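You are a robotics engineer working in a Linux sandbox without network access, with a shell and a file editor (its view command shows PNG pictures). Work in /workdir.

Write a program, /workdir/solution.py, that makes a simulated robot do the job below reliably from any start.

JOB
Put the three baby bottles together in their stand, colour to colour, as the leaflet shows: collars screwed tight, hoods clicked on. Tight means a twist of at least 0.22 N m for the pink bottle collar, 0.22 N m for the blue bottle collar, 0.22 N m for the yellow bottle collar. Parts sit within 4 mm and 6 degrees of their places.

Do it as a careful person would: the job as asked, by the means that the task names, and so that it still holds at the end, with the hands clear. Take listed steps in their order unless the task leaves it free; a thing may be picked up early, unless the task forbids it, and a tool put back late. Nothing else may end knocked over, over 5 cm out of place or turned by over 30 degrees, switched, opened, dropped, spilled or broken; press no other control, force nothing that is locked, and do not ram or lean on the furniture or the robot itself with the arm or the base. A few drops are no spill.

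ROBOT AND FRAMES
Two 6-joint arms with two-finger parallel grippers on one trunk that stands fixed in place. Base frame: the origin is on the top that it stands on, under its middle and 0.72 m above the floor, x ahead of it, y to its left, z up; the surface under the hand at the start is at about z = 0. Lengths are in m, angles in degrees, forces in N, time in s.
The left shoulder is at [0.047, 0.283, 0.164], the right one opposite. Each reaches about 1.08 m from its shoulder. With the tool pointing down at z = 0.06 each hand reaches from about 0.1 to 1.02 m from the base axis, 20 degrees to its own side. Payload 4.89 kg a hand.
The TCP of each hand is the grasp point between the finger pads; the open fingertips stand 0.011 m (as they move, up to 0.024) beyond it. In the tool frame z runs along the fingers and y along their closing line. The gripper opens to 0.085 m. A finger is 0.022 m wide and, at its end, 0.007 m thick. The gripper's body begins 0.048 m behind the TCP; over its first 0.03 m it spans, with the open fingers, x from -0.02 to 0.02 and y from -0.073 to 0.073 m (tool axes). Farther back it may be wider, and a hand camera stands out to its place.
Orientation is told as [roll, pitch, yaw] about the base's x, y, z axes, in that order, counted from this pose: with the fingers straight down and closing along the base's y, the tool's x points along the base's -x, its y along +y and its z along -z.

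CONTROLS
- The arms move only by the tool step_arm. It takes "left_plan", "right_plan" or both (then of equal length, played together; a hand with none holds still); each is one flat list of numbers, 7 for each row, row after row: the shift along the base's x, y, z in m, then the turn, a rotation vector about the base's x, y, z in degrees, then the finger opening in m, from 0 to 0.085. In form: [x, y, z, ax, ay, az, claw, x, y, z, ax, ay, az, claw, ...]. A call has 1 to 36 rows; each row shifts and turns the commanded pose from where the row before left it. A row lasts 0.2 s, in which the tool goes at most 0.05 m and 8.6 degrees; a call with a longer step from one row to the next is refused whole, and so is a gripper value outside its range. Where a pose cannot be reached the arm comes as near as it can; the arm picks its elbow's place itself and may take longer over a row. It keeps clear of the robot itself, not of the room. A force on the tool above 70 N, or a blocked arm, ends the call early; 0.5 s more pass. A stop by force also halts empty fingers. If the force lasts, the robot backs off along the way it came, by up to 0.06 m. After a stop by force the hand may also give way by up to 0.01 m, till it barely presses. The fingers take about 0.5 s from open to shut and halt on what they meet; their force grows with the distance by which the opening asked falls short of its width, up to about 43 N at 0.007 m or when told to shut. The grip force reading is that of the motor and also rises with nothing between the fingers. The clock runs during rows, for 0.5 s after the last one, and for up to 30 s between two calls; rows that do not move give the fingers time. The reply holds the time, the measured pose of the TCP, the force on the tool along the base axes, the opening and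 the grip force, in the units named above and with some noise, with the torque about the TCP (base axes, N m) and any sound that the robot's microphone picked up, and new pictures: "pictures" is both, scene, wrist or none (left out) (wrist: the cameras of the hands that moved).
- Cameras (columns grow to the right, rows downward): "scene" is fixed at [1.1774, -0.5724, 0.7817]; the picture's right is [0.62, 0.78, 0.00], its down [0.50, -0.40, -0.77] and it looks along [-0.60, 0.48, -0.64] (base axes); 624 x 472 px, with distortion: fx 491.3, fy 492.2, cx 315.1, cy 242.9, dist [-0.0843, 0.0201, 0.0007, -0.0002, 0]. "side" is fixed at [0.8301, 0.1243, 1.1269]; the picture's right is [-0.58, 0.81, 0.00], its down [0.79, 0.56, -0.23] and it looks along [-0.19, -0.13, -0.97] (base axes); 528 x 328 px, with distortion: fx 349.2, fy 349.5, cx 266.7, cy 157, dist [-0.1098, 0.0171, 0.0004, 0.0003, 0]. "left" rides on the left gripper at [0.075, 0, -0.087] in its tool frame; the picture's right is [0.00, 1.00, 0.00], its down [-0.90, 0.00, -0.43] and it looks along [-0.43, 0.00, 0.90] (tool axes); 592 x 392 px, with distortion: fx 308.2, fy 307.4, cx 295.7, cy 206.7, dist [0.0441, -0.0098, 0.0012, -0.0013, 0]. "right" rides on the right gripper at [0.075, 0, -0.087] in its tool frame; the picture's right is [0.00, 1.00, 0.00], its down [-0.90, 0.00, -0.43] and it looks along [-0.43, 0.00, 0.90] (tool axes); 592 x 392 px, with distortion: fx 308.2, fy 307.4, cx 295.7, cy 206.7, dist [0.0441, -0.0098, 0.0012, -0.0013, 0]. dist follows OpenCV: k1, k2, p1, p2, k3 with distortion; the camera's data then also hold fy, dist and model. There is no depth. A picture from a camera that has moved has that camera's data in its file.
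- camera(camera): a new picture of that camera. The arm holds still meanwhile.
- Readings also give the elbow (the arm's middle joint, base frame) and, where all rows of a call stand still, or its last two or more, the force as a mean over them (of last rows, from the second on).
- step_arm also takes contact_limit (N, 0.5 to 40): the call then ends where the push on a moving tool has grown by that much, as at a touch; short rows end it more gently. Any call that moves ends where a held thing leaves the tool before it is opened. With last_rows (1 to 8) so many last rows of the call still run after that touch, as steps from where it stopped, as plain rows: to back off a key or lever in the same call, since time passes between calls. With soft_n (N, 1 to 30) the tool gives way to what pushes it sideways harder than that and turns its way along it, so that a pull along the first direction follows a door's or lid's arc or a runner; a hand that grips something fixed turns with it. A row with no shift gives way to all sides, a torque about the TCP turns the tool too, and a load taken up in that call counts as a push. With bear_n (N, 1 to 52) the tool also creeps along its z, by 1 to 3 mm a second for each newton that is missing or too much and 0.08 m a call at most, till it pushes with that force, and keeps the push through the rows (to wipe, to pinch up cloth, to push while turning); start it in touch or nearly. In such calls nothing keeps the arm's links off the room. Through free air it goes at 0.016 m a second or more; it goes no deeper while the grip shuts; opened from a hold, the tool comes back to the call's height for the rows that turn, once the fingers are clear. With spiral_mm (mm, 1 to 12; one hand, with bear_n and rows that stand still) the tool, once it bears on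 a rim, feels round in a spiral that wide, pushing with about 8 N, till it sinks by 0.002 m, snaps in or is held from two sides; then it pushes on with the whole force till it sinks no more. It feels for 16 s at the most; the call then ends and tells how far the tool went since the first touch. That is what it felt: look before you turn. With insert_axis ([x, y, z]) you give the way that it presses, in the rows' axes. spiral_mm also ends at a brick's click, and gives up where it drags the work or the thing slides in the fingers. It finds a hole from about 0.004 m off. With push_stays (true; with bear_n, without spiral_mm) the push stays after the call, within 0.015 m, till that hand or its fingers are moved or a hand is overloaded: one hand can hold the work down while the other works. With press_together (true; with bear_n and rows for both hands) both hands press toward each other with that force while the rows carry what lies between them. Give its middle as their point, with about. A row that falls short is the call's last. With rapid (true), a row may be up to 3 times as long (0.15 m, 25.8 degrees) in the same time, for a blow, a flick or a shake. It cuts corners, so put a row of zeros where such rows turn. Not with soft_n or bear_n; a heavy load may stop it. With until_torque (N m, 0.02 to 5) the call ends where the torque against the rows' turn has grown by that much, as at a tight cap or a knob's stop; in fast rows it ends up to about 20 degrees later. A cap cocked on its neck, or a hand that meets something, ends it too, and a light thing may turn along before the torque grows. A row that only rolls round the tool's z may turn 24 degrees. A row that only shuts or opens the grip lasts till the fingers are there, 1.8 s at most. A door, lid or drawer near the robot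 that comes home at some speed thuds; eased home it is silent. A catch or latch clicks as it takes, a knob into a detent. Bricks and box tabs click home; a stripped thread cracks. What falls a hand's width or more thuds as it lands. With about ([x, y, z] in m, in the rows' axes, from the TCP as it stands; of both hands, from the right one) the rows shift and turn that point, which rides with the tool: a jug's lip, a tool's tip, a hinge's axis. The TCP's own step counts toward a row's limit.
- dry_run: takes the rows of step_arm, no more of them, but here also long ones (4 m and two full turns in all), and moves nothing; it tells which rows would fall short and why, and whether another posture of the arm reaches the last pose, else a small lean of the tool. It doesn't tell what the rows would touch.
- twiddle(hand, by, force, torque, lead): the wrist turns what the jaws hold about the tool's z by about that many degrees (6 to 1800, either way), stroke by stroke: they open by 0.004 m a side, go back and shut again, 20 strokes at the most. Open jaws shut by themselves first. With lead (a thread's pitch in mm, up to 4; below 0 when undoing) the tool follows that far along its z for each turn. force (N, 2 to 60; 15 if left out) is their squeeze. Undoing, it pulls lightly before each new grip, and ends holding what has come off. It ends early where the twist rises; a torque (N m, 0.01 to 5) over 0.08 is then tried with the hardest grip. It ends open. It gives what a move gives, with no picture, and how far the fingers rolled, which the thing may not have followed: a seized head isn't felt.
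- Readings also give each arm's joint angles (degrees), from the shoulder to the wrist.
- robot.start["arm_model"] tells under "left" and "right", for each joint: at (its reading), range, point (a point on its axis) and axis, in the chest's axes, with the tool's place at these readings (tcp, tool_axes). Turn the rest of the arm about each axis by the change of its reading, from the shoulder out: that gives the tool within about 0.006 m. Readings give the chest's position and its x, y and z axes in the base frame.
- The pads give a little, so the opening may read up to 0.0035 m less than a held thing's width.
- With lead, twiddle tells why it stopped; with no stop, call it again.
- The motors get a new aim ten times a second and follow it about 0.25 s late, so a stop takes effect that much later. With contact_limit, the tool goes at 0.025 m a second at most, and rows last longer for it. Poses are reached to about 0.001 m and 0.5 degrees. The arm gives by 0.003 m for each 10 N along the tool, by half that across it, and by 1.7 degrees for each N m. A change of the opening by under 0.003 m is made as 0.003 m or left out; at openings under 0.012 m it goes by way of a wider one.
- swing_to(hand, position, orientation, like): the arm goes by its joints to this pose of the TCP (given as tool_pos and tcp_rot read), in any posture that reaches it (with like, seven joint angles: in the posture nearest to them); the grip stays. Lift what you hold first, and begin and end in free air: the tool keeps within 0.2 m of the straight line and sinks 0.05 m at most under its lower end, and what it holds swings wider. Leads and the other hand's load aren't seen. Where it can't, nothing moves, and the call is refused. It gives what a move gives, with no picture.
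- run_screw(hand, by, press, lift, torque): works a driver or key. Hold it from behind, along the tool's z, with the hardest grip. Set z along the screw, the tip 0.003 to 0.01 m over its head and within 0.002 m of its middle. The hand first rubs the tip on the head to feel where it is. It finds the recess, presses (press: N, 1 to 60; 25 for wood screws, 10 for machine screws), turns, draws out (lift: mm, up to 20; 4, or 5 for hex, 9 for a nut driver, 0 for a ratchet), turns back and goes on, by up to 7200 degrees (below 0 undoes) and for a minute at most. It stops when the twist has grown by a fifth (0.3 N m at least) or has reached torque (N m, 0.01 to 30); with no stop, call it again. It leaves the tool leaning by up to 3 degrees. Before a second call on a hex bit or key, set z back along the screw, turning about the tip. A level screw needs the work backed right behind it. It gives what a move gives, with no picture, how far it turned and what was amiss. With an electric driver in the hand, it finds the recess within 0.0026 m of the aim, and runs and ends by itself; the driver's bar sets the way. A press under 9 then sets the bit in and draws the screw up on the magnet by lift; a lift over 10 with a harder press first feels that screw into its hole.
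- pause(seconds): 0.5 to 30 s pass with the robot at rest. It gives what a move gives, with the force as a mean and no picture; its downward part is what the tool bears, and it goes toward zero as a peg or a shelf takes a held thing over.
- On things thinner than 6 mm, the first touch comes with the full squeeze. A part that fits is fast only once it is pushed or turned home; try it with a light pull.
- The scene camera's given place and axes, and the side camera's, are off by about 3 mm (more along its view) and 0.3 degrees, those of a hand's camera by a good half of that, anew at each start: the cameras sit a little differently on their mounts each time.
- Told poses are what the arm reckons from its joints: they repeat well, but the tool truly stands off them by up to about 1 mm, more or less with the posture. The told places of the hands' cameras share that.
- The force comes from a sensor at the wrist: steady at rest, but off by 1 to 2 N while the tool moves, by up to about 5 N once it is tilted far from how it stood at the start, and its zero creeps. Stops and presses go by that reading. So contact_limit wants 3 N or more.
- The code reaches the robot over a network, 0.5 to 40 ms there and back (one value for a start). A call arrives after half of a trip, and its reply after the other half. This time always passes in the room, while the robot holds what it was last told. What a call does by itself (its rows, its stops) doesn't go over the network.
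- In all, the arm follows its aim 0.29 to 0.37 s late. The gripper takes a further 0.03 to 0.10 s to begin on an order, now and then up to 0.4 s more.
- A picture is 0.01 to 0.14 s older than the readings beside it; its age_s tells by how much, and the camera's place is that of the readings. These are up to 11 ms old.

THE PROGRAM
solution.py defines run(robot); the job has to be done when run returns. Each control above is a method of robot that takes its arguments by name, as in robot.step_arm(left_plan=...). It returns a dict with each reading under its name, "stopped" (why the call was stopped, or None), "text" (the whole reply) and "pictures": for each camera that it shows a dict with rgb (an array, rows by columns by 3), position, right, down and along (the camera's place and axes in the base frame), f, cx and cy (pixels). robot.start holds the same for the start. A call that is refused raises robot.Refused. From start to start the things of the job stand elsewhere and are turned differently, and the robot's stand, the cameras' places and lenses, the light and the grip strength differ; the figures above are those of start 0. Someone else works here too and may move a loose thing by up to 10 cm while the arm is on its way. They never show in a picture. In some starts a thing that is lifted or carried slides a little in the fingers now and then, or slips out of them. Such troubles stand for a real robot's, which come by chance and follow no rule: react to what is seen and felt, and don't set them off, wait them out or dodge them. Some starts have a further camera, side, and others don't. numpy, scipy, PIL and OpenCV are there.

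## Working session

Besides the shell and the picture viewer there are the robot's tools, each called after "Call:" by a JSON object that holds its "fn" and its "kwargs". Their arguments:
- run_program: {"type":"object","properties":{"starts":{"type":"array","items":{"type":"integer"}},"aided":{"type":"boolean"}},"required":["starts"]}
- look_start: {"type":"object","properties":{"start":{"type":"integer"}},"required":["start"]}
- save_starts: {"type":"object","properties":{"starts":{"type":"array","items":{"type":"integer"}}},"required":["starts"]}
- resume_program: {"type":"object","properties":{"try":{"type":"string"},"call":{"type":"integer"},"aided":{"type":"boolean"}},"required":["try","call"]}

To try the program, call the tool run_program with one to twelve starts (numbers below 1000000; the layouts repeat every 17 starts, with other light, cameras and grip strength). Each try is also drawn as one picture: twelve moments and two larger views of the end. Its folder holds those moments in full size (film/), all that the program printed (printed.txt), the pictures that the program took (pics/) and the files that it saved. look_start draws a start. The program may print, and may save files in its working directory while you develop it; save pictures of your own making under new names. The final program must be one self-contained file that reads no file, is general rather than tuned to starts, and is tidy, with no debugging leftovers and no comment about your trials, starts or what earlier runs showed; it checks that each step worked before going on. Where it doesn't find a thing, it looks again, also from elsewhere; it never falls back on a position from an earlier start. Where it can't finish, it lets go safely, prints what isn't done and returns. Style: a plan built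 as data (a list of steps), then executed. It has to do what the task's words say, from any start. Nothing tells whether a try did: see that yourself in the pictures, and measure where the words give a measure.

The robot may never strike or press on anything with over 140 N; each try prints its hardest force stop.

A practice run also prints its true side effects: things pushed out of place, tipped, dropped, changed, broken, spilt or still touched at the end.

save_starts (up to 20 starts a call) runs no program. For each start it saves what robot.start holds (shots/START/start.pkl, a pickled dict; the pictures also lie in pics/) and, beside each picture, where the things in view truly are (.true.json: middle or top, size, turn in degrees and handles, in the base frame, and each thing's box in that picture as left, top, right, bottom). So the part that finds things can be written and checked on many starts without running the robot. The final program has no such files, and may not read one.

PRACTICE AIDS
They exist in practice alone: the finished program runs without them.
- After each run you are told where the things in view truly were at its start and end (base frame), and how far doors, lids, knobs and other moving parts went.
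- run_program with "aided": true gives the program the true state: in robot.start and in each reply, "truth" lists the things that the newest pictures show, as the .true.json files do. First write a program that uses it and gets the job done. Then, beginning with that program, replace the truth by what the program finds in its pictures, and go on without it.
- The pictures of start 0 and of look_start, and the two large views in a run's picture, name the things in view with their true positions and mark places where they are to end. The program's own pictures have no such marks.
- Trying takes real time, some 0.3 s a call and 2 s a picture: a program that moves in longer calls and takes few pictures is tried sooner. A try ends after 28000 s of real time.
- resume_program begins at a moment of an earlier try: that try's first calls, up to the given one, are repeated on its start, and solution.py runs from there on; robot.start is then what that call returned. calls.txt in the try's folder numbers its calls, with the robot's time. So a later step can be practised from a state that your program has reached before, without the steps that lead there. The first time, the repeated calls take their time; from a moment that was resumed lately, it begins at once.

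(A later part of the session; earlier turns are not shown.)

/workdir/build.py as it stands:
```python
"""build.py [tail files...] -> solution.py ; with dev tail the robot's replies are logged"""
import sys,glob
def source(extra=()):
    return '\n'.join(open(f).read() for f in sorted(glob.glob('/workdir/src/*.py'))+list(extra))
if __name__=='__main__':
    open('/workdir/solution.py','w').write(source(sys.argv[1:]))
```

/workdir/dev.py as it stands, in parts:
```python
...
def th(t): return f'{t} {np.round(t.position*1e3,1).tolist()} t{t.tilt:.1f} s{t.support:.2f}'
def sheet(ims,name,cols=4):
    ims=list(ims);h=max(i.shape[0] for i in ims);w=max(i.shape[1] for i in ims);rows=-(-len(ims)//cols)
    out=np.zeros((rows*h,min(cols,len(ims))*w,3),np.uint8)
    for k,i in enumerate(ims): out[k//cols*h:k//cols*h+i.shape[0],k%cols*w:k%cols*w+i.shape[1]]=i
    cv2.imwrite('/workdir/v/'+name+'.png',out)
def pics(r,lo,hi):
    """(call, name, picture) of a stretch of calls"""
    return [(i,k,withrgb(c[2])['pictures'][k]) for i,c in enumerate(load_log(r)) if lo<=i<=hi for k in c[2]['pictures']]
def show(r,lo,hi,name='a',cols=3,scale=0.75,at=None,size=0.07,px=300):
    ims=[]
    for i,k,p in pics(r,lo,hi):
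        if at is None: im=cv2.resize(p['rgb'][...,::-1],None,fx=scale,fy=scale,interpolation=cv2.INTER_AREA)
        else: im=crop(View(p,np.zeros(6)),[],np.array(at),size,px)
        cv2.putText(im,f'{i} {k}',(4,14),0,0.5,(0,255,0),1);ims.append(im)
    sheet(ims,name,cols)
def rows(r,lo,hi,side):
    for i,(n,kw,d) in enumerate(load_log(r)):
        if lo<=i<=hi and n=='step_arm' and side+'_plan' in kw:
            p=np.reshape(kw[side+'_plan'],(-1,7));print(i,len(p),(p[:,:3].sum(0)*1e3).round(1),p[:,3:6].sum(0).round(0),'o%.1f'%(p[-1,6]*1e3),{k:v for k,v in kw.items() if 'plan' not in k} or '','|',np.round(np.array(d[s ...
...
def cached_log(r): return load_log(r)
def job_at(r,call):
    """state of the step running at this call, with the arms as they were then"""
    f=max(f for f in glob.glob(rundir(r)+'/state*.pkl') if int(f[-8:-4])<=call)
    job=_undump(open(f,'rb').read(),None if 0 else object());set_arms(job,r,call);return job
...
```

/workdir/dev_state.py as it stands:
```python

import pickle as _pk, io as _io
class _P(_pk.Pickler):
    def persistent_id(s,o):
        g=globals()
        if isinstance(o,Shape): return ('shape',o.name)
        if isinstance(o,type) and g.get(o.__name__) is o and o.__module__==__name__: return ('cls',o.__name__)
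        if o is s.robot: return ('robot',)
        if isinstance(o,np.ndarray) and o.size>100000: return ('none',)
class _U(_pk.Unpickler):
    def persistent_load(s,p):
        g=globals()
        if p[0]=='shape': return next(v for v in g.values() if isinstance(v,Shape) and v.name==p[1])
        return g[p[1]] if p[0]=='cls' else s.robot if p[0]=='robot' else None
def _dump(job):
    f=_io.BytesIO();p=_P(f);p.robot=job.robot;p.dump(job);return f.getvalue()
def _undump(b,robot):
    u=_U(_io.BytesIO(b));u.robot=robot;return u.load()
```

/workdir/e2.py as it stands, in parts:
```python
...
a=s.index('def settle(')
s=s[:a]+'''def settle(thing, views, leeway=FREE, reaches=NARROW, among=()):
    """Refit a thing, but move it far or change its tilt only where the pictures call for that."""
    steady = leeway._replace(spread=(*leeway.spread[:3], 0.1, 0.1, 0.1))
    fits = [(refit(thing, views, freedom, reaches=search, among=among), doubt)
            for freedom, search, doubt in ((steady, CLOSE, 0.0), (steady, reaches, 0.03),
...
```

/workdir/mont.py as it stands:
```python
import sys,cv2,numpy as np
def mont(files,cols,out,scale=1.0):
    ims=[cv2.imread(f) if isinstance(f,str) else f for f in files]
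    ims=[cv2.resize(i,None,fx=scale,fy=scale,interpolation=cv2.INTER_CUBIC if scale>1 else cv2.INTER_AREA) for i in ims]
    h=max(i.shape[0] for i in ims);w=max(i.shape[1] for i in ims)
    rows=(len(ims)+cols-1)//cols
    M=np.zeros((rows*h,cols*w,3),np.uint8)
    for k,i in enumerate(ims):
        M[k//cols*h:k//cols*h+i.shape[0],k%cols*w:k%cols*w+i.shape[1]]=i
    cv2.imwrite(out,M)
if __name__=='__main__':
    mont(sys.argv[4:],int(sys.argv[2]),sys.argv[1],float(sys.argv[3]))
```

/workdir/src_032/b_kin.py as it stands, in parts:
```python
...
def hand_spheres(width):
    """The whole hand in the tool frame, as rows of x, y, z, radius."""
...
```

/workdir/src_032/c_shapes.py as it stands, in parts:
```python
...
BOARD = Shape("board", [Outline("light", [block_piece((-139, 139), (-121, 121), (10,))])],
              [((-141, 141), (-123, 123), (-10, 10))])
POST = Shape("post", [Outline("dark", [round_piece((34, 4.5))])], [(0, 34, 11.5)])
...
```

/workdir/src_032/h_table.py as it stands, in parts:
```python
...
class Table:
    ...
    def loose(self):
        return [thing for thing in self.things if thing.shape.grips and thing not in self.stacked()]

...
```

```bash
cd /workdir && grep -n -A12 '^\[103\] > inspect' runs/032_start33/trace.txt | cut -c1-200; grep -A12 '^\[125\] > inspect' runs/032_start34/trace.txt | cut -c1-200; python3 -c "
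from dev import *
for r,c in (('032_start33',110),('032_start34',131)):
    print([ (t['name'],np.round(np.array(t['centre'])*1e3,1).tolist(),t['tilt']) for t in cached_log(r)[c][2]['truth'] if 'vent' in t['name']])
    print(cached_log(r)[c+2][2]['stopped'])
    j=job_at(r,c);print([th(t) for t in j.things if t.shape in (POST,BOARD)])
ims=[p['rgb'][...,::-1] for r,a,b in (('032_start33',103,112),('032_start34',125,133)) for i,k,p in pics(r,a,b)]
sheet(ims,'a',3)
"
```

```text
77:[103] > inspect vent right
78-    = vent [442.0, -79.4, 3.3] t68.9 s0.87
79-[108] > grasp vent
80-      fit approach 1 vent [441.9, -78.0, 0.2] t68.5 s0.76 d[0.9, 1.7, -2.8]
81-      fit approach 3 vent [442.2, -79.3, 2.2] t68.9 s0.85 d[0.2, 0.1, -1.1]
82-      fit approach 3 vent [442.2, -79.3, 2.2] t68.9 s0.85 d[0.2, 0.1, -1.1]
83-      fit approach 3 vent [442.1, -79.3, 2.2] t68.9 s0.85 d[0.1, 0.1, -1.0]
84-      fit approach 3 vent [442.1, -79.4, 2.2] t68.9 s0.85 d[0.1, 0.1, -1.0]
85-[112] !! grasp the fingers met something on their way to the vent
86-[112] !! put the fingers met something on their way to the vent
87-[112] > recover vent pink
88-[112] > let_go
89-[116] > check_stack pink vent
[125] > inspect vent right
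    = vent [534.9, -213.7, 13.4] t77.9 s0.80
[129] > grasp vent
      fit approach 1 vent [535.1, -211.6, 11.2] t77.3 s0.85 d[-0.3, 0.9, -1.8]
      fit approach 3 vent [534.8, -213.7, 12.0] t77.9 s0.84 d[-0.1, -0.1, -1.4]
      fit approach 3 vent [534.8, -213.7, 12.0] t77.9 s0.84 d[-0.1, -0.1, -1.4]
      fit approach 3 vent [534.8, -213.8, 11.8] t77.6 s0.84 d[-0.1, -0.1, -1.5]
      fit approach 3 vent [534.8, -213.7, 12.0] t77.9 s0.84 d[-0.1, -0.0, -1.4]
[133] !! grasp the fingers met something on their way to the vent
[133] !! put the fingers met something on their way to the vent
[133] > recover vent blue
[133] > let_go
[137] > check_stack blue vent
[('vent tube', [370.0, -241.0, 16.0], 70), ('vent tube', [450.0, -114.0, 16.0], 70), ('vent tube', [656.0, -247.0, 16.0], 70)]
stopped in row 11 (right hand): the force on the tool changed by as much as was asked; the commanded pose now lies on the row's line, as far along as the tool got
['board [517.2, 357.7, -0.0] t0.1 s0.70', 'board [514.2, -223.8, -0.2] t0.0 s0.57', 'post [536.0, -306.0, 10.0] t0.0 s1.19', 'post [520.0, -226.0, 10.0] t0.0 s1.16', 'post [504.0, -146.0, 10.0] t0.0 s1.12']
[('vent tube', [551.0, -14.0, 79.0], 0), ('vent tube', [570.0, -228.0, 21.0], 79), ('vent tube', [496.0, -272.0, 21.0], 79)]
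stopped in row 11 (right hand): the force on the tool changed by as much as was asked; the commanded pose now lies on the row's line, as far along as the tool got
['board [508.7, -302.0, -0.0] t0.1 s0.73', 'board [507.9, 265.7, 0.2] t0.2 s0.76', 'post [512.0, -386.0, 10.0] t0.0 s1.00', 'post [512.0, -306.0, 10.0] t0.0 s0.99', 'post [512.0, -222.0, 10.0] t0.0 s0.98']
```

View /workdir/v/a.png

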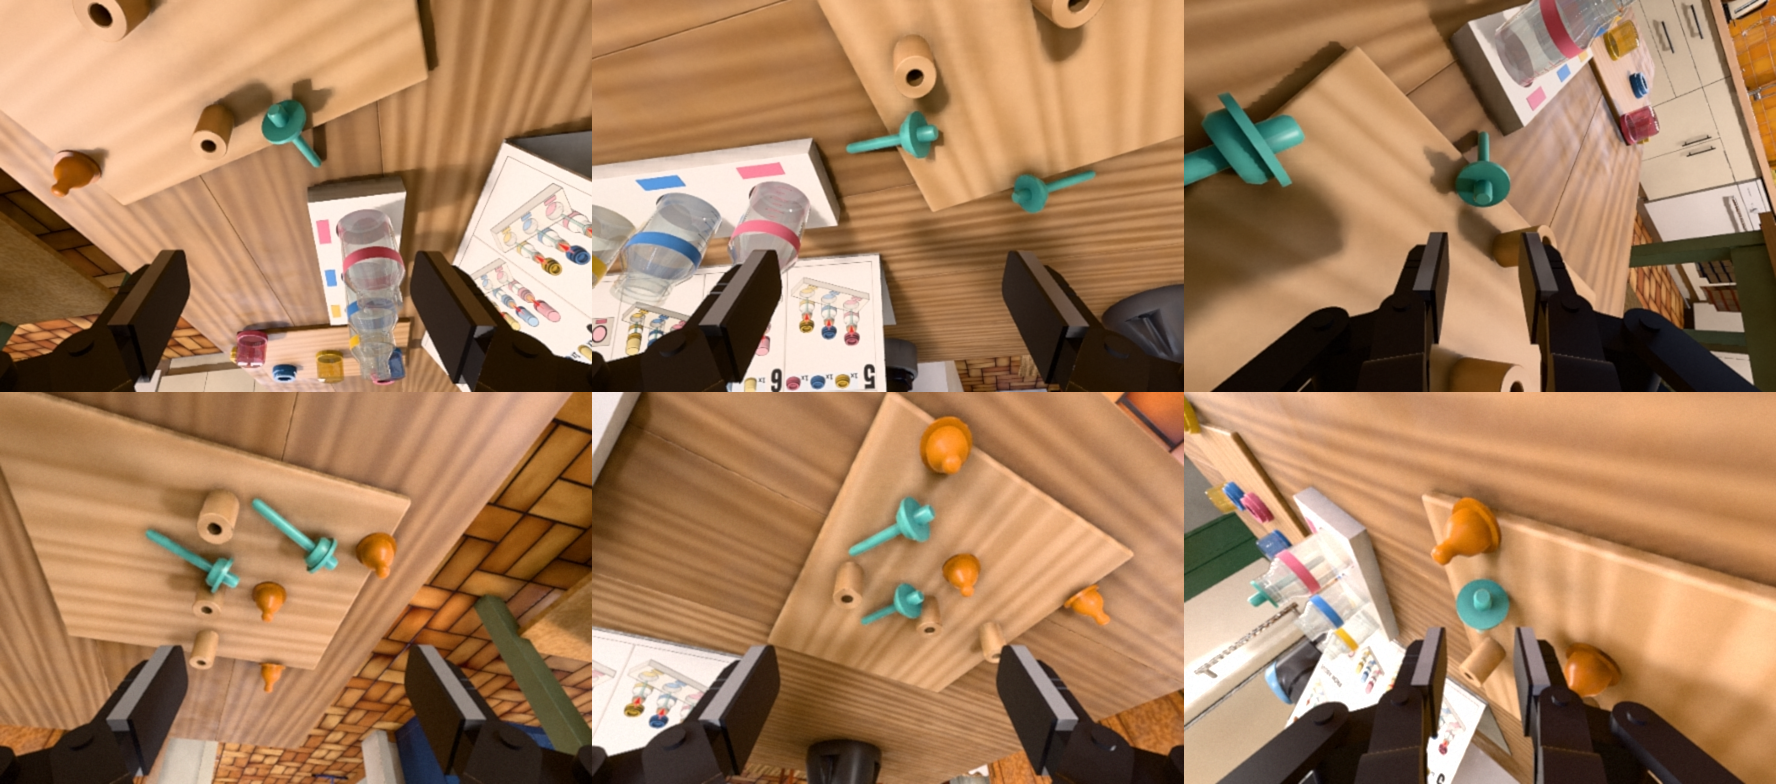

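```bash
cd /workdir && python3 -c "
from dev import *
for r,c in (('032_start33',112),('032_start34',133)):
    j=job_at(r,c);a=j.arms[1]
    for w in (0.011,0.029):
        s=hand_spheres(w);p=a.position+0.003*a.axes[:,2]+s[:,:3]@a.axes.T
        print(r,w,'lowest',(p[:,2]-s[:,3]).min().round(4),'closing line',a.axes[:,1].round(2))
"
grep -B3 -A14 'has not gone down' runs/032_start28/trace.txt | head -60 | cut -c1-200; grep -B25 -m1 -A8 'does not go into' runs/032_start26/trace.txt | cut -c1-200
```

```text
032_start33 0.011 lowest 0.0124 closing line [0.57 0.41 0.72]
032_start33 0.029 lowest 0.0064 closing line [0.57 0.41 0.72]
032_start34 0.011 lowest 0.0117 closing line [-0.16 -0.76 -0.63]
032_start34 0.029 lowest 0.0066 closing line [-0.16 -0.76 -0.63]
      fit screw 1 yellow collar [309.1, 112.9, 95.3] t0.0 s0.77 d[0.3, -0.1, 2.8]
      fit screw 1 yellow collar [308.6, 113.3, 95.3] t5.7 s0.78 d[0.6, -0.3, 2.8]
      fit screw 1 yellow collar [308.6, 113.3, 95.4] t5.7 s0.78 d[0.6, -0.3, 2.9]
[391] !! screw the yellow collar has not gone down its thread
[391] > recover collar yellow
[391] > let_go
[395] > check_stack yellow collar
      fit follow_stand 3 stand [378.3, 62.8, 0.1] t0.2 s0.51 d[0.9, 0.7, 0.1]
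      fit check_stack 3 yellow collar [308.6, 113.1, 92.9] t0.0 s0.81 d[-1.3, -1.0, -4.6]
      fit check_stack 3 yellow collar [308.6, 113.1, 92.9] t0.0 s0.81 d[-1.3, -1.0, -4.6]
      fit check_stack 3 yellow collar [308.7, 113.1, 93.0] t0.6 s0.81 d[-1.3, -1.0, -4.6]
      fit check_stack 3 yellow collar [308.7, 113.2, 93.0] t0.8 s0.82 d[-1.3, -1.0, -4.6]
    = (['yellow bottle', 'vent', 'teat', 'yellow collar'], [])
[401] > put collar pink
[401] > inspect pink collar right
    = pink collar [683.1, 206.7, 10.9] t0.5 s0.79
[406] > grasp pink collar
      fit approach 1 pink collar [682.7, 207.2, 11.6] t0.7 s0.78 d[-0.4, 0.7, 0.7]
      fit refit_load 2 blue collar [471.5, -109.8, 162.0] t0.4 s0.89 d[-0.3, 0.2, -0.3]
      fit refit_load 2 blue collar [471.6, -109.9, 161.9] t0.9 s0.88 d[-0.3, 0.2, -0.4]
      fit refit_load 2 blue collar [471.6, -109.8, 161.9] t0.9 s0.88 d[-0.3, 0.2, -0.4]
      fit follow_stand 2 stand [470.9, -101.7, -0.0] t0.2 s0.61 d[0.1, -0.0, -0.0]
      fit refit_stacked 2 teat [471.4, -108.0, 106.0] t0.1 s0.66 d[-0.1, 1.6, -0.0]
[380] > lower left blue collar
    = False 5.8
[384] > align left blue
      fit refit_load 2 blue collar [472.6, -111.5, 145.1] t0.4 s0.89 d[0.1, -0.2, -0.2]
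      fit refit_load 2 blue collar [472.6, -111.5, 145.1] t0.4 s0.88 d[0.1, -0.2, -0.2]
      fit refit_load 2 blue collar [472.5, -111.3, 145.1] t1.0 s0.89 d[0.1, -0.2, -0.2]
      fit refit_load 2 blue collar [472.5, -111.3, 145.1] t1.0 s0.89 d[0.1, -0.2, -0.2]
      fit follow_stand 2 stand [470.9, -101.8, -0.1] t0.2 s0.58 d[0.0, -0.1, -0.1]
      fit refit_stacked 2 teat [471.9, -109.9, 106.0] t0.1 s0.69 d[0.6, -1.7, -0.0]
[388] > lower left blue collar
    = False 5.4
[392] > align left blue
      fit refit_load 2 blue collar [474.3, -109.1, 144.1] t0.0 s0.86 d[0.4, -0.3, -0.1]
      fit refit_load 2 blue collar [474.3, -109.1, 144.1] t0.0 s0.86 d[0.4, -0.3, -0.1]
      fit refit_load 2 blue collar [474.0, -108.8, 144.4] t2.0 s0.88 d[0.3, -0.3, 0.2]
      fit refit_load 2 blue collar [474.0, -108.8, 144.4] t2.0 s0.89 d[0.3, -0.3, 0.2]
      fit follow_stand 2 stand [471.2, -102.0, -0.1] t0.2 s0.57 d[0.2, -0.1, -0.1]
      fit refit_stacked 2 teat [472.6, -109.7, 106.0] t0.1 s0.60 d[0.4, 0.3, -0.0]
[396] > lower left blue collar
    = False 4.9
[400] !! put the blue collar does not go into its place
[400] > recover collar blue
[400] > let_go
[403] > set_down left
[409] > check_stack blue collar
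      fit follow_stand 3 stand [471.1, -101.8, -0.0] t0.1 s0.67 d[-0.1, 0.1, -0.0]
      fit check_stack 3 blue collar [473.5, -110.4, 98.9] t0.0 s0.01 d[1.0, -0.8, 1.4]
      fit check_stack 3 blue collar [471.5, -125.2, 99.2] t0.0 s0.11 d[-1.1, -15.7, 1.7]
      fit check_stack 3 blue collar [477.4, -110.3, 98.7] t6.1 s0.01 d[3.9, -0.4, 1.1]
```

```bash
cd /workdir && python3 -c "
from dev import *
r='032_start26'
rows(r,366,404,'left')
for c in (376,377,378,379,384,386,392,394,400,401,402,403,404):
    d=cached_log(r)[c]
    print(c,d[0],[ (t['name'][:12],np.round(np.array(t['centre'])*1e3,1).tolist(),t['tilt']) for t in d[2].get('truth',[]) if abs(t['centre'][0]-.472)<.02 and abs(t['centre'][1]+.11)<.02])
"; awk -F'[][]' '$2>=400 && $2<=520' runs/032_start26/trace.txt | cut -c1-200 | head -50
```

```text
366 10 [-104.1  344.1  -36.8] [21. 22. -2.] o85.0  | [451.1 228.6 140.1] F [-0.9 -0.7 -0.3] T [ 0.16 -0.08 -0.07] w85.3 0.0  
368 11 [-95.   52.3  25.2] [-14. -53.  54.] o85.0  | [357.1 279.8 165.3] F [ 0.5  0.  -0.1] T [0.02 0.06 0.  ] w85.3 0.1  
370 4 [ 29.   10.2 -71.5] [-6. 18.  5.] o66.5  | [385.2 290.1  93.4] F [-0.1  0.   0.3] T [ 0.01  0.01 -0.01] w67.1 0.0  
372 2 [  1.2  -0.5 -16.8] [-0.  1. -0.] o66.5  | [386.7 290.2  76.7] F [ 0.  -0.4 -0.2] T [0.05 0.03 0.  ] w67.1 0.0  
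373 11 [ -0.3  -0.6 -42.1] [ 0. -0. -0.] o66.5 {'contact_limit': 6} | [386.9 289.4  34.8] F [ 0.  -0.4 -0.2] T [ 0.09  0.03 -0.02] w67.1 0.0  
374 2 [0. 0. 0.] [0. 0. 0.] o0.0  | [386.9 289.4  34.9] F [-0.3 -0.2 -0.3] T [ 0.07 -0.02 -0.01] w48.9 39.7  
375 6 [ 0.  0. 60.] [0. 0. 0.] o0.0  | [386.3 289.2  94.9] F [ 0.1 -0.6 -1.2] T [ 0.09  0.04 -0.01] w48.9 39.4  
376 13 [  85.1 -398.7   91.8] [ -0.  -0. -70.] o0.0  | [ 471.5 -110.2  185.8] F [ 0.  -0.2 -0.2] T [ 0.05  0.01 -0.02] w47.3 34.7  
380 2 [ -0.1   1.7 -14. ] [0. 0. 0.] o0.0  | [ 472.1 -108.6  172.9] F [ 0.  -0.3 -0.1] T [0.07 0.   0.01] w47.3 34.6  
381 21 [  0.    0.  -52.4] [0. 0. 0.] o0.0 {'contact_limit': 4} | [ 472.  -108.7  127.7] F [ 0.6 -0.1  0.6] T [ 0.04  0.11 -0.01] w47.3 35.0 stopped in row 20 (left hand): the force on the tool changed 
382 12 [0. 0. 0.] [0. 0. 0.] o0.0 {'bear_n': 7, 'insert_axis': [0, 0, -1]} | [ 472.3 -108.9  127.4] F [-0.1  0.5  6.5] T [ 0.12  0.18 -0.02] w47.3 35.0  
383 8 [0. 0. 0.] [0. 0. 0.] o0.0 {'bear_n': 7, 'insert_axis': [0, 0, -1], 'spiral_mm': 3} | [ 472.9 -110.5  127.3] F [-0.7  2.1  6.9] T [0.24 0.04 0.01] w47.3 34.7  
384 5 [ 0.   0.  44.7] [0. 0. 0.] o0.0  | [ 472.6 -111.8  169.3] F [ 0.4 -0.4 -1.1] T [ 0.08  0.06 -0.02] w47.3 33.9  
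388 1 [-0.7  1.7  2.9] [-0. -0.  0.] o0.0  | [ 471.4 -109.8  172.1] F [ 0.2 -0.7 -0.9] T [ 0.11  0.07 -0.01] w47.3 34.5  
389 21 [  0.    0.  -51.4] [0. 0. 0.] o0.0 {'contact_limit': 4} | [ 471.7 -109.8  127.5] F [-0.1 -0.4  0.9] T [0.07 0.03 0.  ] w47.3 34.6 stopped in row 21 (left hand): the force on the tool changed 
390 11 [0. 0. 0.] [0. 0. 0.] o0.0 {'bear_n': 7, 'insert_axis': [0, 0, -1]} | [ 472.2 -109.8  127.1] F [-0.8 -0.1  7.1] T [0.22 0.02 0.01] w47.3 34.1  
391 8 [0. 0. 0.] [0. 0. 0.] o0.0 {'bear_n': 7, 'insert_axis': [0, 0, -1], 'spiral_mm': 3} | [ 473.6 -109.3  127.1] F [-2.3 -0.3  8.2] T [0.09 0.14 0.01] w47.3 34.3  
392 5 [ 0.   0.  45.1] [0. 0. 0.] o0.0  | [ 474.  -108.7  168.6] F [ 0.5 -0.3 -0.9] T [0.07 0.08 0.  ] w47.3 34.3  
396 1 [-1.7 -0.5  3.9] [-0. -0. -0.] o0.0  | [ 472.5 -110.1  172.4] F [ 0.5 -0.3 -1.3] T [0.07 0.1  0.  ] w47.3 34.9  
397 21 [  0.    0.  -51.6] [0. 0. 0.] o0.0 {'contact_limit': 4} | [ 472.6 -109.8  126.6] F [ 0.1 -0.6  0.3] T [0.11 0.04 0.  ] w47.3 34.3 stopped in row 21 (left hand): the force on the tool changed 
398 10 [0. 0. 0.] [0. 0. 0.] o0.0 {'bear_n': 7, 'insert_axis': [0, 0, -1]} | [ 472.6 -109.5  126.5] F [-0.2 -1.1  8.1] T [0.22 0.11 0.  ] w47.3 35.3  
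399 8 [0. 0. 0.] [0. 0. 0.] o0.0 {'bear_n': 7, 'insert_axis': [0, 0, -1], 'spiral_mm': 3} | [ 473.1 -111.3  126.7] F [0.  1.7 5.8] T [0.2  0.09 0.  ] w47.3 34.6  
400 5 [ 0.   0.  45.6] [0. 0. 0.] o0.0  | [ 472.7 -112.   169.3] F [ 0.2  0.  -1.5] T [ 0.01  0.04 -0.01] w47.3 34.2  
403 2 [0. 0. 0.] [0. 0. 0.] o0.0  | [ 472.8 -111.9  169.1] F [ 0.4  0.  -1.6] T [ 0.    0.08 -0.01] w47.3 34.4  
376 step_arm [('bottle stand', [471.0, -101.0, 11.0], 0), ('blue feeding', [470.0, -107.0, 54.0], 0), ('vent tube', [471.0, -107.0, 79.0], 0), ('bottle teat', [471.0, -108.0, 123.0], 0), ('blue bottle ', [471.0, -110.0, 171.0], 1)]
377 camera [('bottle stand', [471.0, -101.0, 11.0], 0), ('blue feeding', [470.0, -107.0, 54.0], 0), ('vent tube', [471.0, -107.0, 79.0], 0), ('bottle teat', [471.0, -108.0, 123.0], 0), ('blue bottle ', [471.0, -110.0, 171.0], 1)]
378 step_arm [('bottle stand', [471.0, -101.0, 11.0], 0), ('blue feeding', [470.0, -107.0, 54.0], 0), ('vent tube', [471.0, -107.0, 79.0], 0), ('bottle teat', [471.0, -108.0, 123.0], 0), ('blue bottle ', [472.0, -110.0, 171.0], 1)]
379 camera [('bottle stand', [471.0, -101.0, 11.0], 0), ('blue feeding', [470.0, -107.0, 54.0], 0), ('vent tube', [471.0, -107.0, 79.0], 0), ('bottle teat', [471.0, -108.0, 123.0], 0), ('blue bottle ', [472.0, -110.0, 171.0], 1)]
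384 step_arm [('bottle stand', [471.0, -101.0, 11.0], 0), ('blue feeding', [471.0, -108.0, 54.0], 0), ('vent tube', [472.0, -109.0, 79.0], 0), ('bottle teat', [472.0, -110.0, 123.0], 0), ('blue bottle ', [472.0, -111.0, 154.0], 1)]
386 step_arm [('bottle stand', [471.0, -101.0, 11.0], 0), ('blue feeding', [471.0, -108.0, 54.0], 0), ('vent tube', [472.0, -109.0, 79.0], 0), ('bottle teat', [472.0, -110.0, 123.0], 0), ('blue bottle ', [473.0, -111.0, 154.0], 1)]
392 step_arm [('bottle stand', [471.0, -101.0, 11.0], 0), ('blue feeding', [471.0, -108.0, 54.0], 0), ('vent tube', [472.0, -108.0, 79.0], 0), ('bottle teat', [473.0, -109.0, 123.0], 0), ('blue bottle ', [474.0, -109.0, 154.0], 2)]
394 step_arm [('bottle stand', [471.0, -101.0, 11.0], 0), ('blue feeding', [471.0, -108.0, 54.0], 0), ('vent tube', [472.0, -108.0, 79.0], 0), ('bottle teat', [473.0, -109.0, 123.0], 0), ('blue bottle ', [474.0, -109.0, 154.0], 2)]
400 step_arm [('bottle stand', [471.0, -102.0, 11.0], 0), ('blue feeding', [471.0, -108.0, 54.0], 0), ('vent tube', [472.0, -109.0, 79.0], 0), ('bottle teat', [472.0, -110.0, 123.0], 0), ('blue bottle ', [473.0, -112.0, 154.0], 2)]
401 step_arm [('bottle stand', [471.0, -102.0, 11.0], 0), ('blue feeding', [471.0, -108.0, 54.0], 0), ('vent tube', [472.0, -109.0, 79.0], 0), ('bottle teat', [472.0, -110.0, 123.0], 0), ('blue bottle ', [473.0, -112.0, 154.0], 2)]
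402 step_arm [('bottle stand', [471.0, -102.0, 11.0], 0), ('blue feeding', [471.0, -108.0, 54.0], 0), ('vent tube', [472.0, -109.0, 79.0], 0), ('bottle teat', [472.0, -110.0, 123.0], 0), ('blue bottle ', [473.0, -112.0, 154.0], 2)]
403 step_arm [('bottle stand', [471.0, -102.0, 11.0], 0), ('blue feeding', [471.0, -108.0, 54.0], 0), ('vent tube', [472.0, -109.0, 79.0], 0), ('bottle teat', [472.0, -110.0, 123.0], 0), ('blue bottle ', [473.0, -112.0, 154.0], 2)]
404 step_arm [('bottle stand', [471.0, -102.0, 11.0], 0), ('blue feeding', [471.0, -108.0, 54.0], 0), ('vent tube', [472.0, -109.0, 79.0], 0), ('bottle teat', [472.0, -110.0, 123.0], 0), ('blue bottle ', [473.0, -112.0, 154.0], 2)]
      fit get_bearings 4 stand [470.8, -101.8, 0.0] t0.1 s0.90 d[0.3, -1.7, 0.0]
      fit get_bearings 4 stand [470.6, -101.8, -0.0] t0.1 s0.90 d[-0.3, -0.0, -0.0]
    = pink bottle [471.9, -238.8, 11.1] t1.5 s0.52
      fit approach 1 pink bottle [471.3, -240.2, 12.5] t1.8 s0.67 d[-0.3, 0.1, 1.3]
      fit approach 3 pink bottle [470.1, -239.2, 11.0] t0.0 s0.54 d[-0.6, -0.1, -0.1]
      fit approach 3 pink bottle [470.1, -239.2, 11.0] t0.0 s0.54 d[-0.5, -0.1, -0.1]
      fit approach 3 pink bottle [471.9, -238.9, 11.2] t1.5 s0.58 d[-0.0, 0.1, 0.1]
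      fit approach 3 pink bottle [471.8, -238.9, 11.3] t1.4 s0.57 d[-0.0, 0.1, 0.1]
    = ('right', 0.0497, 'slant', 0, 'h46 cost0.1', 'pink bottle [470.1, -239.2, 11.0] t0.0 s0.54')
      fit follow_stand 2 stand [470.6, -101.6, 0.0] t0.1 s0.92 d[-0.0, 0.2, 0.0]
      fit follow_stand 2 stand [470.5, -101.6, 0.0] t0.2 s0.88 d[-0.1, -0.0, 0.0]
    = blue bottle [439.9, -430.0, 11.6] t0.6 s0.78
      fit approach 1 blue bottle [441.4, -431.5, 11.4] t0.9 s0.71 d[0.6, -0.9, -0.3]
      fit approach 3 blue bottle [440.7, -430.2, 11.6] t0.0 s0.77 d[0.3, -0.2, -0.0]
      fit approach 3 blue bottle [440.7, -430.2, 11.6] t0.0 s0.77 d[0.3, -0.2, -0.0]
      fit approach 3 blue bottle [440.3, -430.5, 11.6] t0.5 s0.77 d[0.2, -0.3, -0.1]
      fit approach 3 blue bottle [440.3, -430.6, 11.6] t0.5 s0.76 d[0.2, -0.4, -0.1]
    = ('right', 0.0497, 'slant', 0, 'h46 cost0.2', 'blue bottle [440.7, -430.2, 11.6] t0.0 s0.77')
      fit refit_load 2 blue bottle [469.4, -107.9, 51.8] t0.3 s0.56 d[-0.1, 0.1, -0.8]
      fit refit_load 2 blue bottle [469.4, -107.9, 51.8] t0.3 s0.56 d[-0.1, 0.1, -0.8]
      fit refit_load 2 blue bottle [469.9, -108.4, 51.8] t0.4 s0.56 d[0.0, 0.0, -0.7]
      fit refit_load 2 blue bottle [469.9, -108.3, 51.8] t0.4 s0.56 d[0.0, 0.0, -0.7]
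      fit follow_stand 2 stand [470.6, -102.0, 0.1] t0.2 s0.87 d[0.1, -0.3, 0.1]
      fit follow_stand 2 stand [470.6, -102.1, 0.1] t0.2 s0.85 d[-0.0, -0.1, 0.1]
      fit deliver 2 blue bottle [469.9, -107.8, 6.1] t0.0 s0.67 d[-0.0, 0.3, 1.1]
      fit deliver 2 blue bottle [469.9, -107.8, 6.1] t0.0 s0.67 d[-0.0, 0.2, 1.1]
      fit deliver 2 blue bottle [471.0, -110.5, 6.2] t2.2 s0.68 d[0.3, -0.8, 1.2]
      fit deliver 2 blue bottle [471.3, -110.7, 6.4] t2.5 s0.68 d[0.4, -0.8, 1.4]
    = yellow bottle [416.4, -309.8, 11.8] t1.0 s0.67
      fit approach 1 yellow bottle [419.0, -309.3, 13.2] t2.0 s0.44 d[0.4, 0.0, 1.3]
      fit approach 3 yellow bottle [417.2, -308.9, 11.7] t0.0 s0.58 d[0.2, 0.3, -0.1]
      fit approach 3 yellow bottle [417.2, -308.9, 11.7] t0.0 s0.58 d[0.2, 0.3, -0.1]
      fit approach 3 yellow bottle [417.3, -310.7, 11.7] t1.3 s0.59 d[0.3, -0.4, -0.1]
      fit approach 3 yellow bottle [418.7, -308.6, 11.7] t1.2 s0.58 d[0.8, 0.3, -0.2]
    = ('right', 0.0484, 'slant', 0, 'h46 cost0.2', 'yellow bottle [417.2, -308.9, 11.7] t0.0 s0.58')
      fit follow_stand 2 stand [470.4, -101.9, 0.0] t0.3 s0.83 d[-0.2, 0.2, 0.0]
      fit follow_stand 2 stand [470.6, -101.8, 0.1] t0.3 s0.69 d[0.1, 0.1, 0.1]
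      fit follow_stand 2 stand [470.8, -101.8, -0.0] t0.3 s0.66 d[0.2, -0.0, -0.0]
      fit follow_stand 2 stand [470.9, -99.8, 0.2] t0.3 s0.51 d[0.0, 2.0, 0.2]
    = vent [491.1, -367.4, 13.4] t78.3 s0.85
      fit approach 1 vent [491.5, -366.3, 12.9] t78.4 s0.88 d[0.4, 1.2, -0.6]
      fit approach 3 vent [491.2, -367.0, 12.9] t78.3 s0.88 d[0.1, 0.5, -0.5]
      fit approach 3 vent [491.2, -367.0, 12.9] t78.3 s0.88 d[0.1, 0.5, -0.5]
      fit approach 3 vent [491.2, -367.0, 12.9] t78.3 s0.89 d[0.1, 0.4, -0.5]
      fit approach 3 vent [491.2, -367.0, 12.9] t78.3 s0.89 d[0.0, 0.4, -0.5]
    = ('right', 0.0104, 'slant', 15, 'h67 cost4.0', 'vent [491.2, -367.0, 12.9] t78.3 s0.88')
      fit refit_load 2 vent [470.1, -107.0, 130.9] t0.3 s0.80 d[0.8, -1.1, 0.7]
      fit refit_load 2 vent [470.1, -107.0, 130.9] t0.3 s0.80 d[0.8, -1.1, 0.7]
      fit refit_load 2 vent [470.5, -107.0, 130.9] t0.3 s0.83 d[0.8, -1.2, 0.7]
      fit refit_load 2 vent [470.5, -106.9, 130.9] t0.3 s0.83 d[0.8, -1.2, 0.7]
```

```bash
cd /workdir && grep -B14 -m1 -A3 'met something' runs/032_start31/trace.txt | cut -c1-200;  grep -B9 -m1 -A3 'did not shut' runs/032_start33/trace.txt | cut -c1-200; python3 -c "
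from dev import *
r='032_start31'
rows(r,297,303,'left');rows(r,297,303,'right')
for c in (294,296,298,299,301):
    d=cached_log(r)[c];print(c,d[0],[ (t['name'][:12],np.round(np.array(t['centre'])*1e3,1).tolist(),t['tilt']) for t in d[2].get('truth',[]) if 'blue bottle collar' in t['name']])
r='032_start33'
rows(r,242,250,'left');rows(r,242,250,'right')
for c in (240,242,244,245,247,249,250):
    d=cached_log(r)[c];print(c,d[0],[ (t['name'][:12],np.round(np.array(t['centre'])*1e3,1).tolist(),t['tilt']) for t in d[2].get('truth',[]) if 'teat' in t['name']])
"
```

```text
      fit check_stack 3 teat [389.1, -35.6, 106.1] t0.1 s0.70 d[-0.2, -0.1, 0.2]
      fit check_stack 3 teat [389.1, -35.6, 106.1] t0.1 s0.70 d[-0.2, -0.1, 0.2]
      fit check_stack 3 teat [388.9, -35.7, 106.1] t1.0 s0.70 d[-0.2, -0.1, 0.2]
      fit check_stack 3 teat [388.9, -35.7, 106.1] t1.0 s0.70 d[-0.2, -0.1, 0.2]
    = (['pink bottle', 'vent', 'teat'], [])
[293] > put collar blue
[293] > inspect blue collar left
    = blue collar [548.3, 391.3, 11.3] t1.6 s0.88
[297] > grasp blue collar
      fit approach 1 blue collar [548.7, 393.9, 7.8] t4.4 s0.82 d[0.3, 2.1, -3.5]
      fit approach 3 blue collar [548.3, 391.0, 11.3] t0.0 s0.89 d[-0.1, -0.1, 0.0]
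      fit approach 3 blue collar [548.3, 391.0, 11.3] t0.0 s0.89 d[-0.1, -0.1, 0.0]
      fit approach 3 blue collar [548.1, 391.3, 11.2] t1.7 s0.89 d[-0.2, 0.0, -0.1]
      fit approach 3 blue collar [548.1, 391.4, 11.2] t1.8 s0.89 d[-0.2, 0.1, -0.2]
[301] !! grasp the fingers met something on their way to the blue collar
[301] !! put the fingers met something on their way to the blue collar
[301] > recover collar blue
[301] > let_go
[238] > put teat yellow
[238] > inspect teat right
    = teat [562.0, -281.5, 10.1] t0.3 s0.83
[242] > grasp teat
      fit approach 1 teat [569.2, -271.5, 13.8] t8.4 s0.85 d[9.3, 8.8, 3.6]
      fit approach 3 teat [562.0, -281.4, 10.1] t0.0 s0.55 d[-0.0, -0.0, 0.0]
      fit approach 3 teat [562.0, -281.4, 10.1] t0.0 s0.55 d[-0.1, 0.0, 0.0]
      fit approach 3 teat [562.0, -281.4, 10.2] t0.3 s0.55 d[0.0, 0.0, 0.1]
      fit approach 3 teat [562.0, -281.4, 10.1] t0.3 s0.55 d[-0.0, 0.0, -0.0]
[247] !! grasp the fingers did not shut on the teat as they should
[247] !! put the fingers did not shut on the teat as they should
[247] > recover teat yellow
[247] > let_go
298 4 [ 17.7  27.1 -68.2] [-17.   9.  10.] o66.5  | [549.1 389.5  95.3] F [-0.3 -0.2  0. ] T [ 0.02 -0.05  0.01] w66.4 0.1  
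300 2 [ -0.8   1.4 -18.2] [-1. -1. -0.] o66.5  | [548.9 390.9  76.8] F [ 0.1  0.  -0.1] T [0.01 0.01 0.01] w66.4 0.0  
301 11 [ -0.6   0.  -41.7] [0. 0. 0.] o66.5 {'contact_limit': 6} | [548.1 390.3  38.6] F [-0.1  0.1  0.3] T [-0.02 -0.02  0.01] w66.4 0.0 stopped in row 11 (left hand): the force on the tool changed 
302 2 [0. 0. 0.] [0. 0. 0.] o66.5  | [548.  390.3  38.7] F [0.  0.3 0.5] T [-0.06  0.    0.01] w66.4 0.2  
303 5 [ 0.  0. 60.] [0. 0. 0.] o66.5  | [547.2 390.9  98.9] F [-0.8 -0.2 -0.3] T [ 0.02 -0.13 -0.01] w66.4 0.1  
294 step_arm [('blue bottle ', [548.0, 392.0, 20.0], 0)]
296 step_arm [('blue bottle ', [548.0, 392.0, 20.0], 0)]
298 step_arm [('blue bottle ', [548.0, 392.0, 20.0], 0)]
299 camera [('blue bottle ', [548.0, 392.0, 20.0], 0)]
301 step_arm [('blue bottle ', [548.0, 392.0, 20.0], 0)]
248 2 [0. 0. 0.] [0. 0. 0.] o85.0  | [337.2 401.2 456.1] F [0.5 0.1 0.1] T [ 0.01  0.05 -0.02] w85.3 0.1  
243 4 [-29.1 -16.3 -69.8] [ 11. -16.  10.] o43.0  | [ 562.6 -281.3   99.3] F [-0.3 -0.1 -0.1] T [ 0.02 -0.03  0.01] w43.2 0.0  
245 2 [ -0.6  -0.1 -18.1] [ 0. -0. -0.] o43.0  | [ 561.1 -281.3   81.7] F [0.1 0.3 0. ] T [-0.03  0.    0.01] w43.2 0.0  
246 11 [  0.9  -0.1 -42.5] [-0.  0.  0.] o43.0 {'contact_limit': 6} | [ 562.1 -281.2   38.5] F [ 0.   0.2 -0.3] T [-0.03  0.01  0.01] w43.2 0.1  
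247 2 [0. 0. 0.] [0. 0. 0.] o14.0  | [ 562.2 -281.3   38.5] F [-0.2  0.1  0. ] T [-0.02 -0.03  0.02] w14.5 0.0  
249 2 [0. 0. 0.] [0. 0. 0.] o14.0  | [ 562.2 -281.3   38.5] F [-0.4  0.2  0.1] T [-0.03 -0.06  0.01] w14.5 0.2  
250 2 [0. 0. 0.] [0. 0. 0.] o43.0  | [ 562.2 -281.3   38.5] F [-0.1  0.  -0.2] T [-0.01 -0.01  0.02] w43.2 0.0  
240 camera [('bottle teat', [414.0, -7.0, 123.0], 0), ('bottle teat', [562.0, -281.0, 27.0], 0), ('bottle teat', [423.0, 78.0, 123.0], 0)]
242 camera [('bottle teat', [414.0, -7.0, 123.0], 0), ('bottle teat', [562.0, -281.0, 27.0], 0), ('bottle teat', [423.0, 78.0, 123.0], 0)]
244 camera [('bottle teat', [414.0, -7.0, 123.0], 0), ('bottle teat', [578.0, -258.0, 27.0], 0), ('bottle teat', [423.0, 78.0, 123.0], 0)]
245 step_arm [('bottle teat', [414.0, -7.0, 123.0], 0), ('bottle teat', [617.0, -203.0, 27.0], 0), ('bottle teat', [423.0, 78.0, 123.0], 0)]
247 step_arm [('bottle teat', [414.0, -7.0, 123.0], 0), ('bottle teat', [617.0, -203.0, 27.0], 0), ('bottle teat', [423.0, 78.0, 123.0], 0)]
249 step_arm [('bottle teat', [414.0, -7.0, 123.0], 0), ('bottle teat', [617.0, -203.0, 27.0], 0), ('bottle teat', [423.0, 78.0, 123.0], 0)]
250 step_arm [('bottle teat', [414.0, -7.0, 123.0], 0), ('bottle teat', [617.0, -203.0, 27.0], 0), ('bottle teat', [423.0, 78.0, 123.0], 0)]
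```

```bash
cd /workdir && python3 -c "
from dev import *
r='032_start31'
show(r,293,300,cols=3,scale=1)
d=cached_log(r)[299];print([ (t['name'],np.round(np.array(t['centre'])*1e3,1).tolist(),t['tilt']) for t in d[2].get('truth',[]) if 'collar' in t['name'] or 'hood' in t['name']])
j=job_at(r,299);print([th(t) for t in j.loose()])
"; awk '/^\[27[0-9]\] > put collar/,/^\[293\]/' runs/032_start31/trace.txt | cut -c1-200 | head -30
```

```text
[('pink bottle collar', [595.0, 349.0, 20.0], 0), ('pink bottle hood', [611.0, 153.0, 28.0], 20), ('blue bottle collar', [548.0, 392.0, 20.0], 0), ('blue bottle hood', [493.0, 291.0, 31.0], 0), ('yellow bottle collar', [401.0, 190.0, 20.0], 0), ('yellow bottle hood', [439.0, 394.0, 31.0], 0)]
['blue collar [548.2, 391.9, 10.6] t1.4 s0.88', 'pink collar [641.6, 297.6, 10.9] t1.0 s0.87', 'yellow hood [450.2, 406.3, 28.4] t48.0 s0.69', 'blue hood [493.4, 290.5, 10.5] t1.2 s0.66', 'yellow collar [402.1, 178.5, 16.9] t1.5 s0.65', 'pink hood [610.5, 160.3, 9.6] t22.7 s0.63']
[278] > put collar pink
[278] > inspect pink collar left
    = pink collar [641.6, 297.6, 10.9] t1.0 s0.87
[282] > grasp pink collar
      fit approach 1 pink collar [645.4, 302.6, 12.4] t9.3 s0.01 d[5.2, 4.3, 1.4]
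[284] !! grasp the pink collar has been moved
[284] !! put the pink collar has been moved
[284] > recover collar pink
[284] > let_go
[287] > check_stack pink collar
      fit follow_stand 3 stand [474.5, -23.9, -0.0] t0.1 s0.62 d[1.1, -0.0, -0.0]
      fit check_stack 3 pink collar [390.2, -32.6, 93.3] t0.0 s0.01 d[0.9, 2.9, -4.2]
      fit check_stack 3 pink collar [391.3, -23.9, 85.5] t0.0 s0.16 d[1.9, 11.6, -12.0]
      fit check_stack 3 pink collar [391.3, -33.5, 94.4] t3.8 s0.00 d[1.8, 1.4, -3.1]
      fit check_stack 3 pink collar [390.2, -27.8, 87.8] t48.8 s0.28 d[3.1, 14.5, -12.9]
      fit check_stack 3 teat [389.1, -35.6, 106.1] t0.1 s0.70 d[-0.2, -0.1, 0.2]
      fit check_stack 3 teat [389.1, -35.6, 106.1] t0.1 s0.70 d[-0.2, -0.1, 0.2]
      fit check_stack 3 teat [388.9, -35.7, 106.1] t1.0 s0.70 d[-0.2, -0.1, 0.2]
      fit check_stack 3 teat [388.9, -35.7, 106.1] t1.0 s0.70 d[-0.2, -0.1, 0.2]
    = (['pink bottle', 'vent', 'teat'], [])
[293] > put collar blue
```

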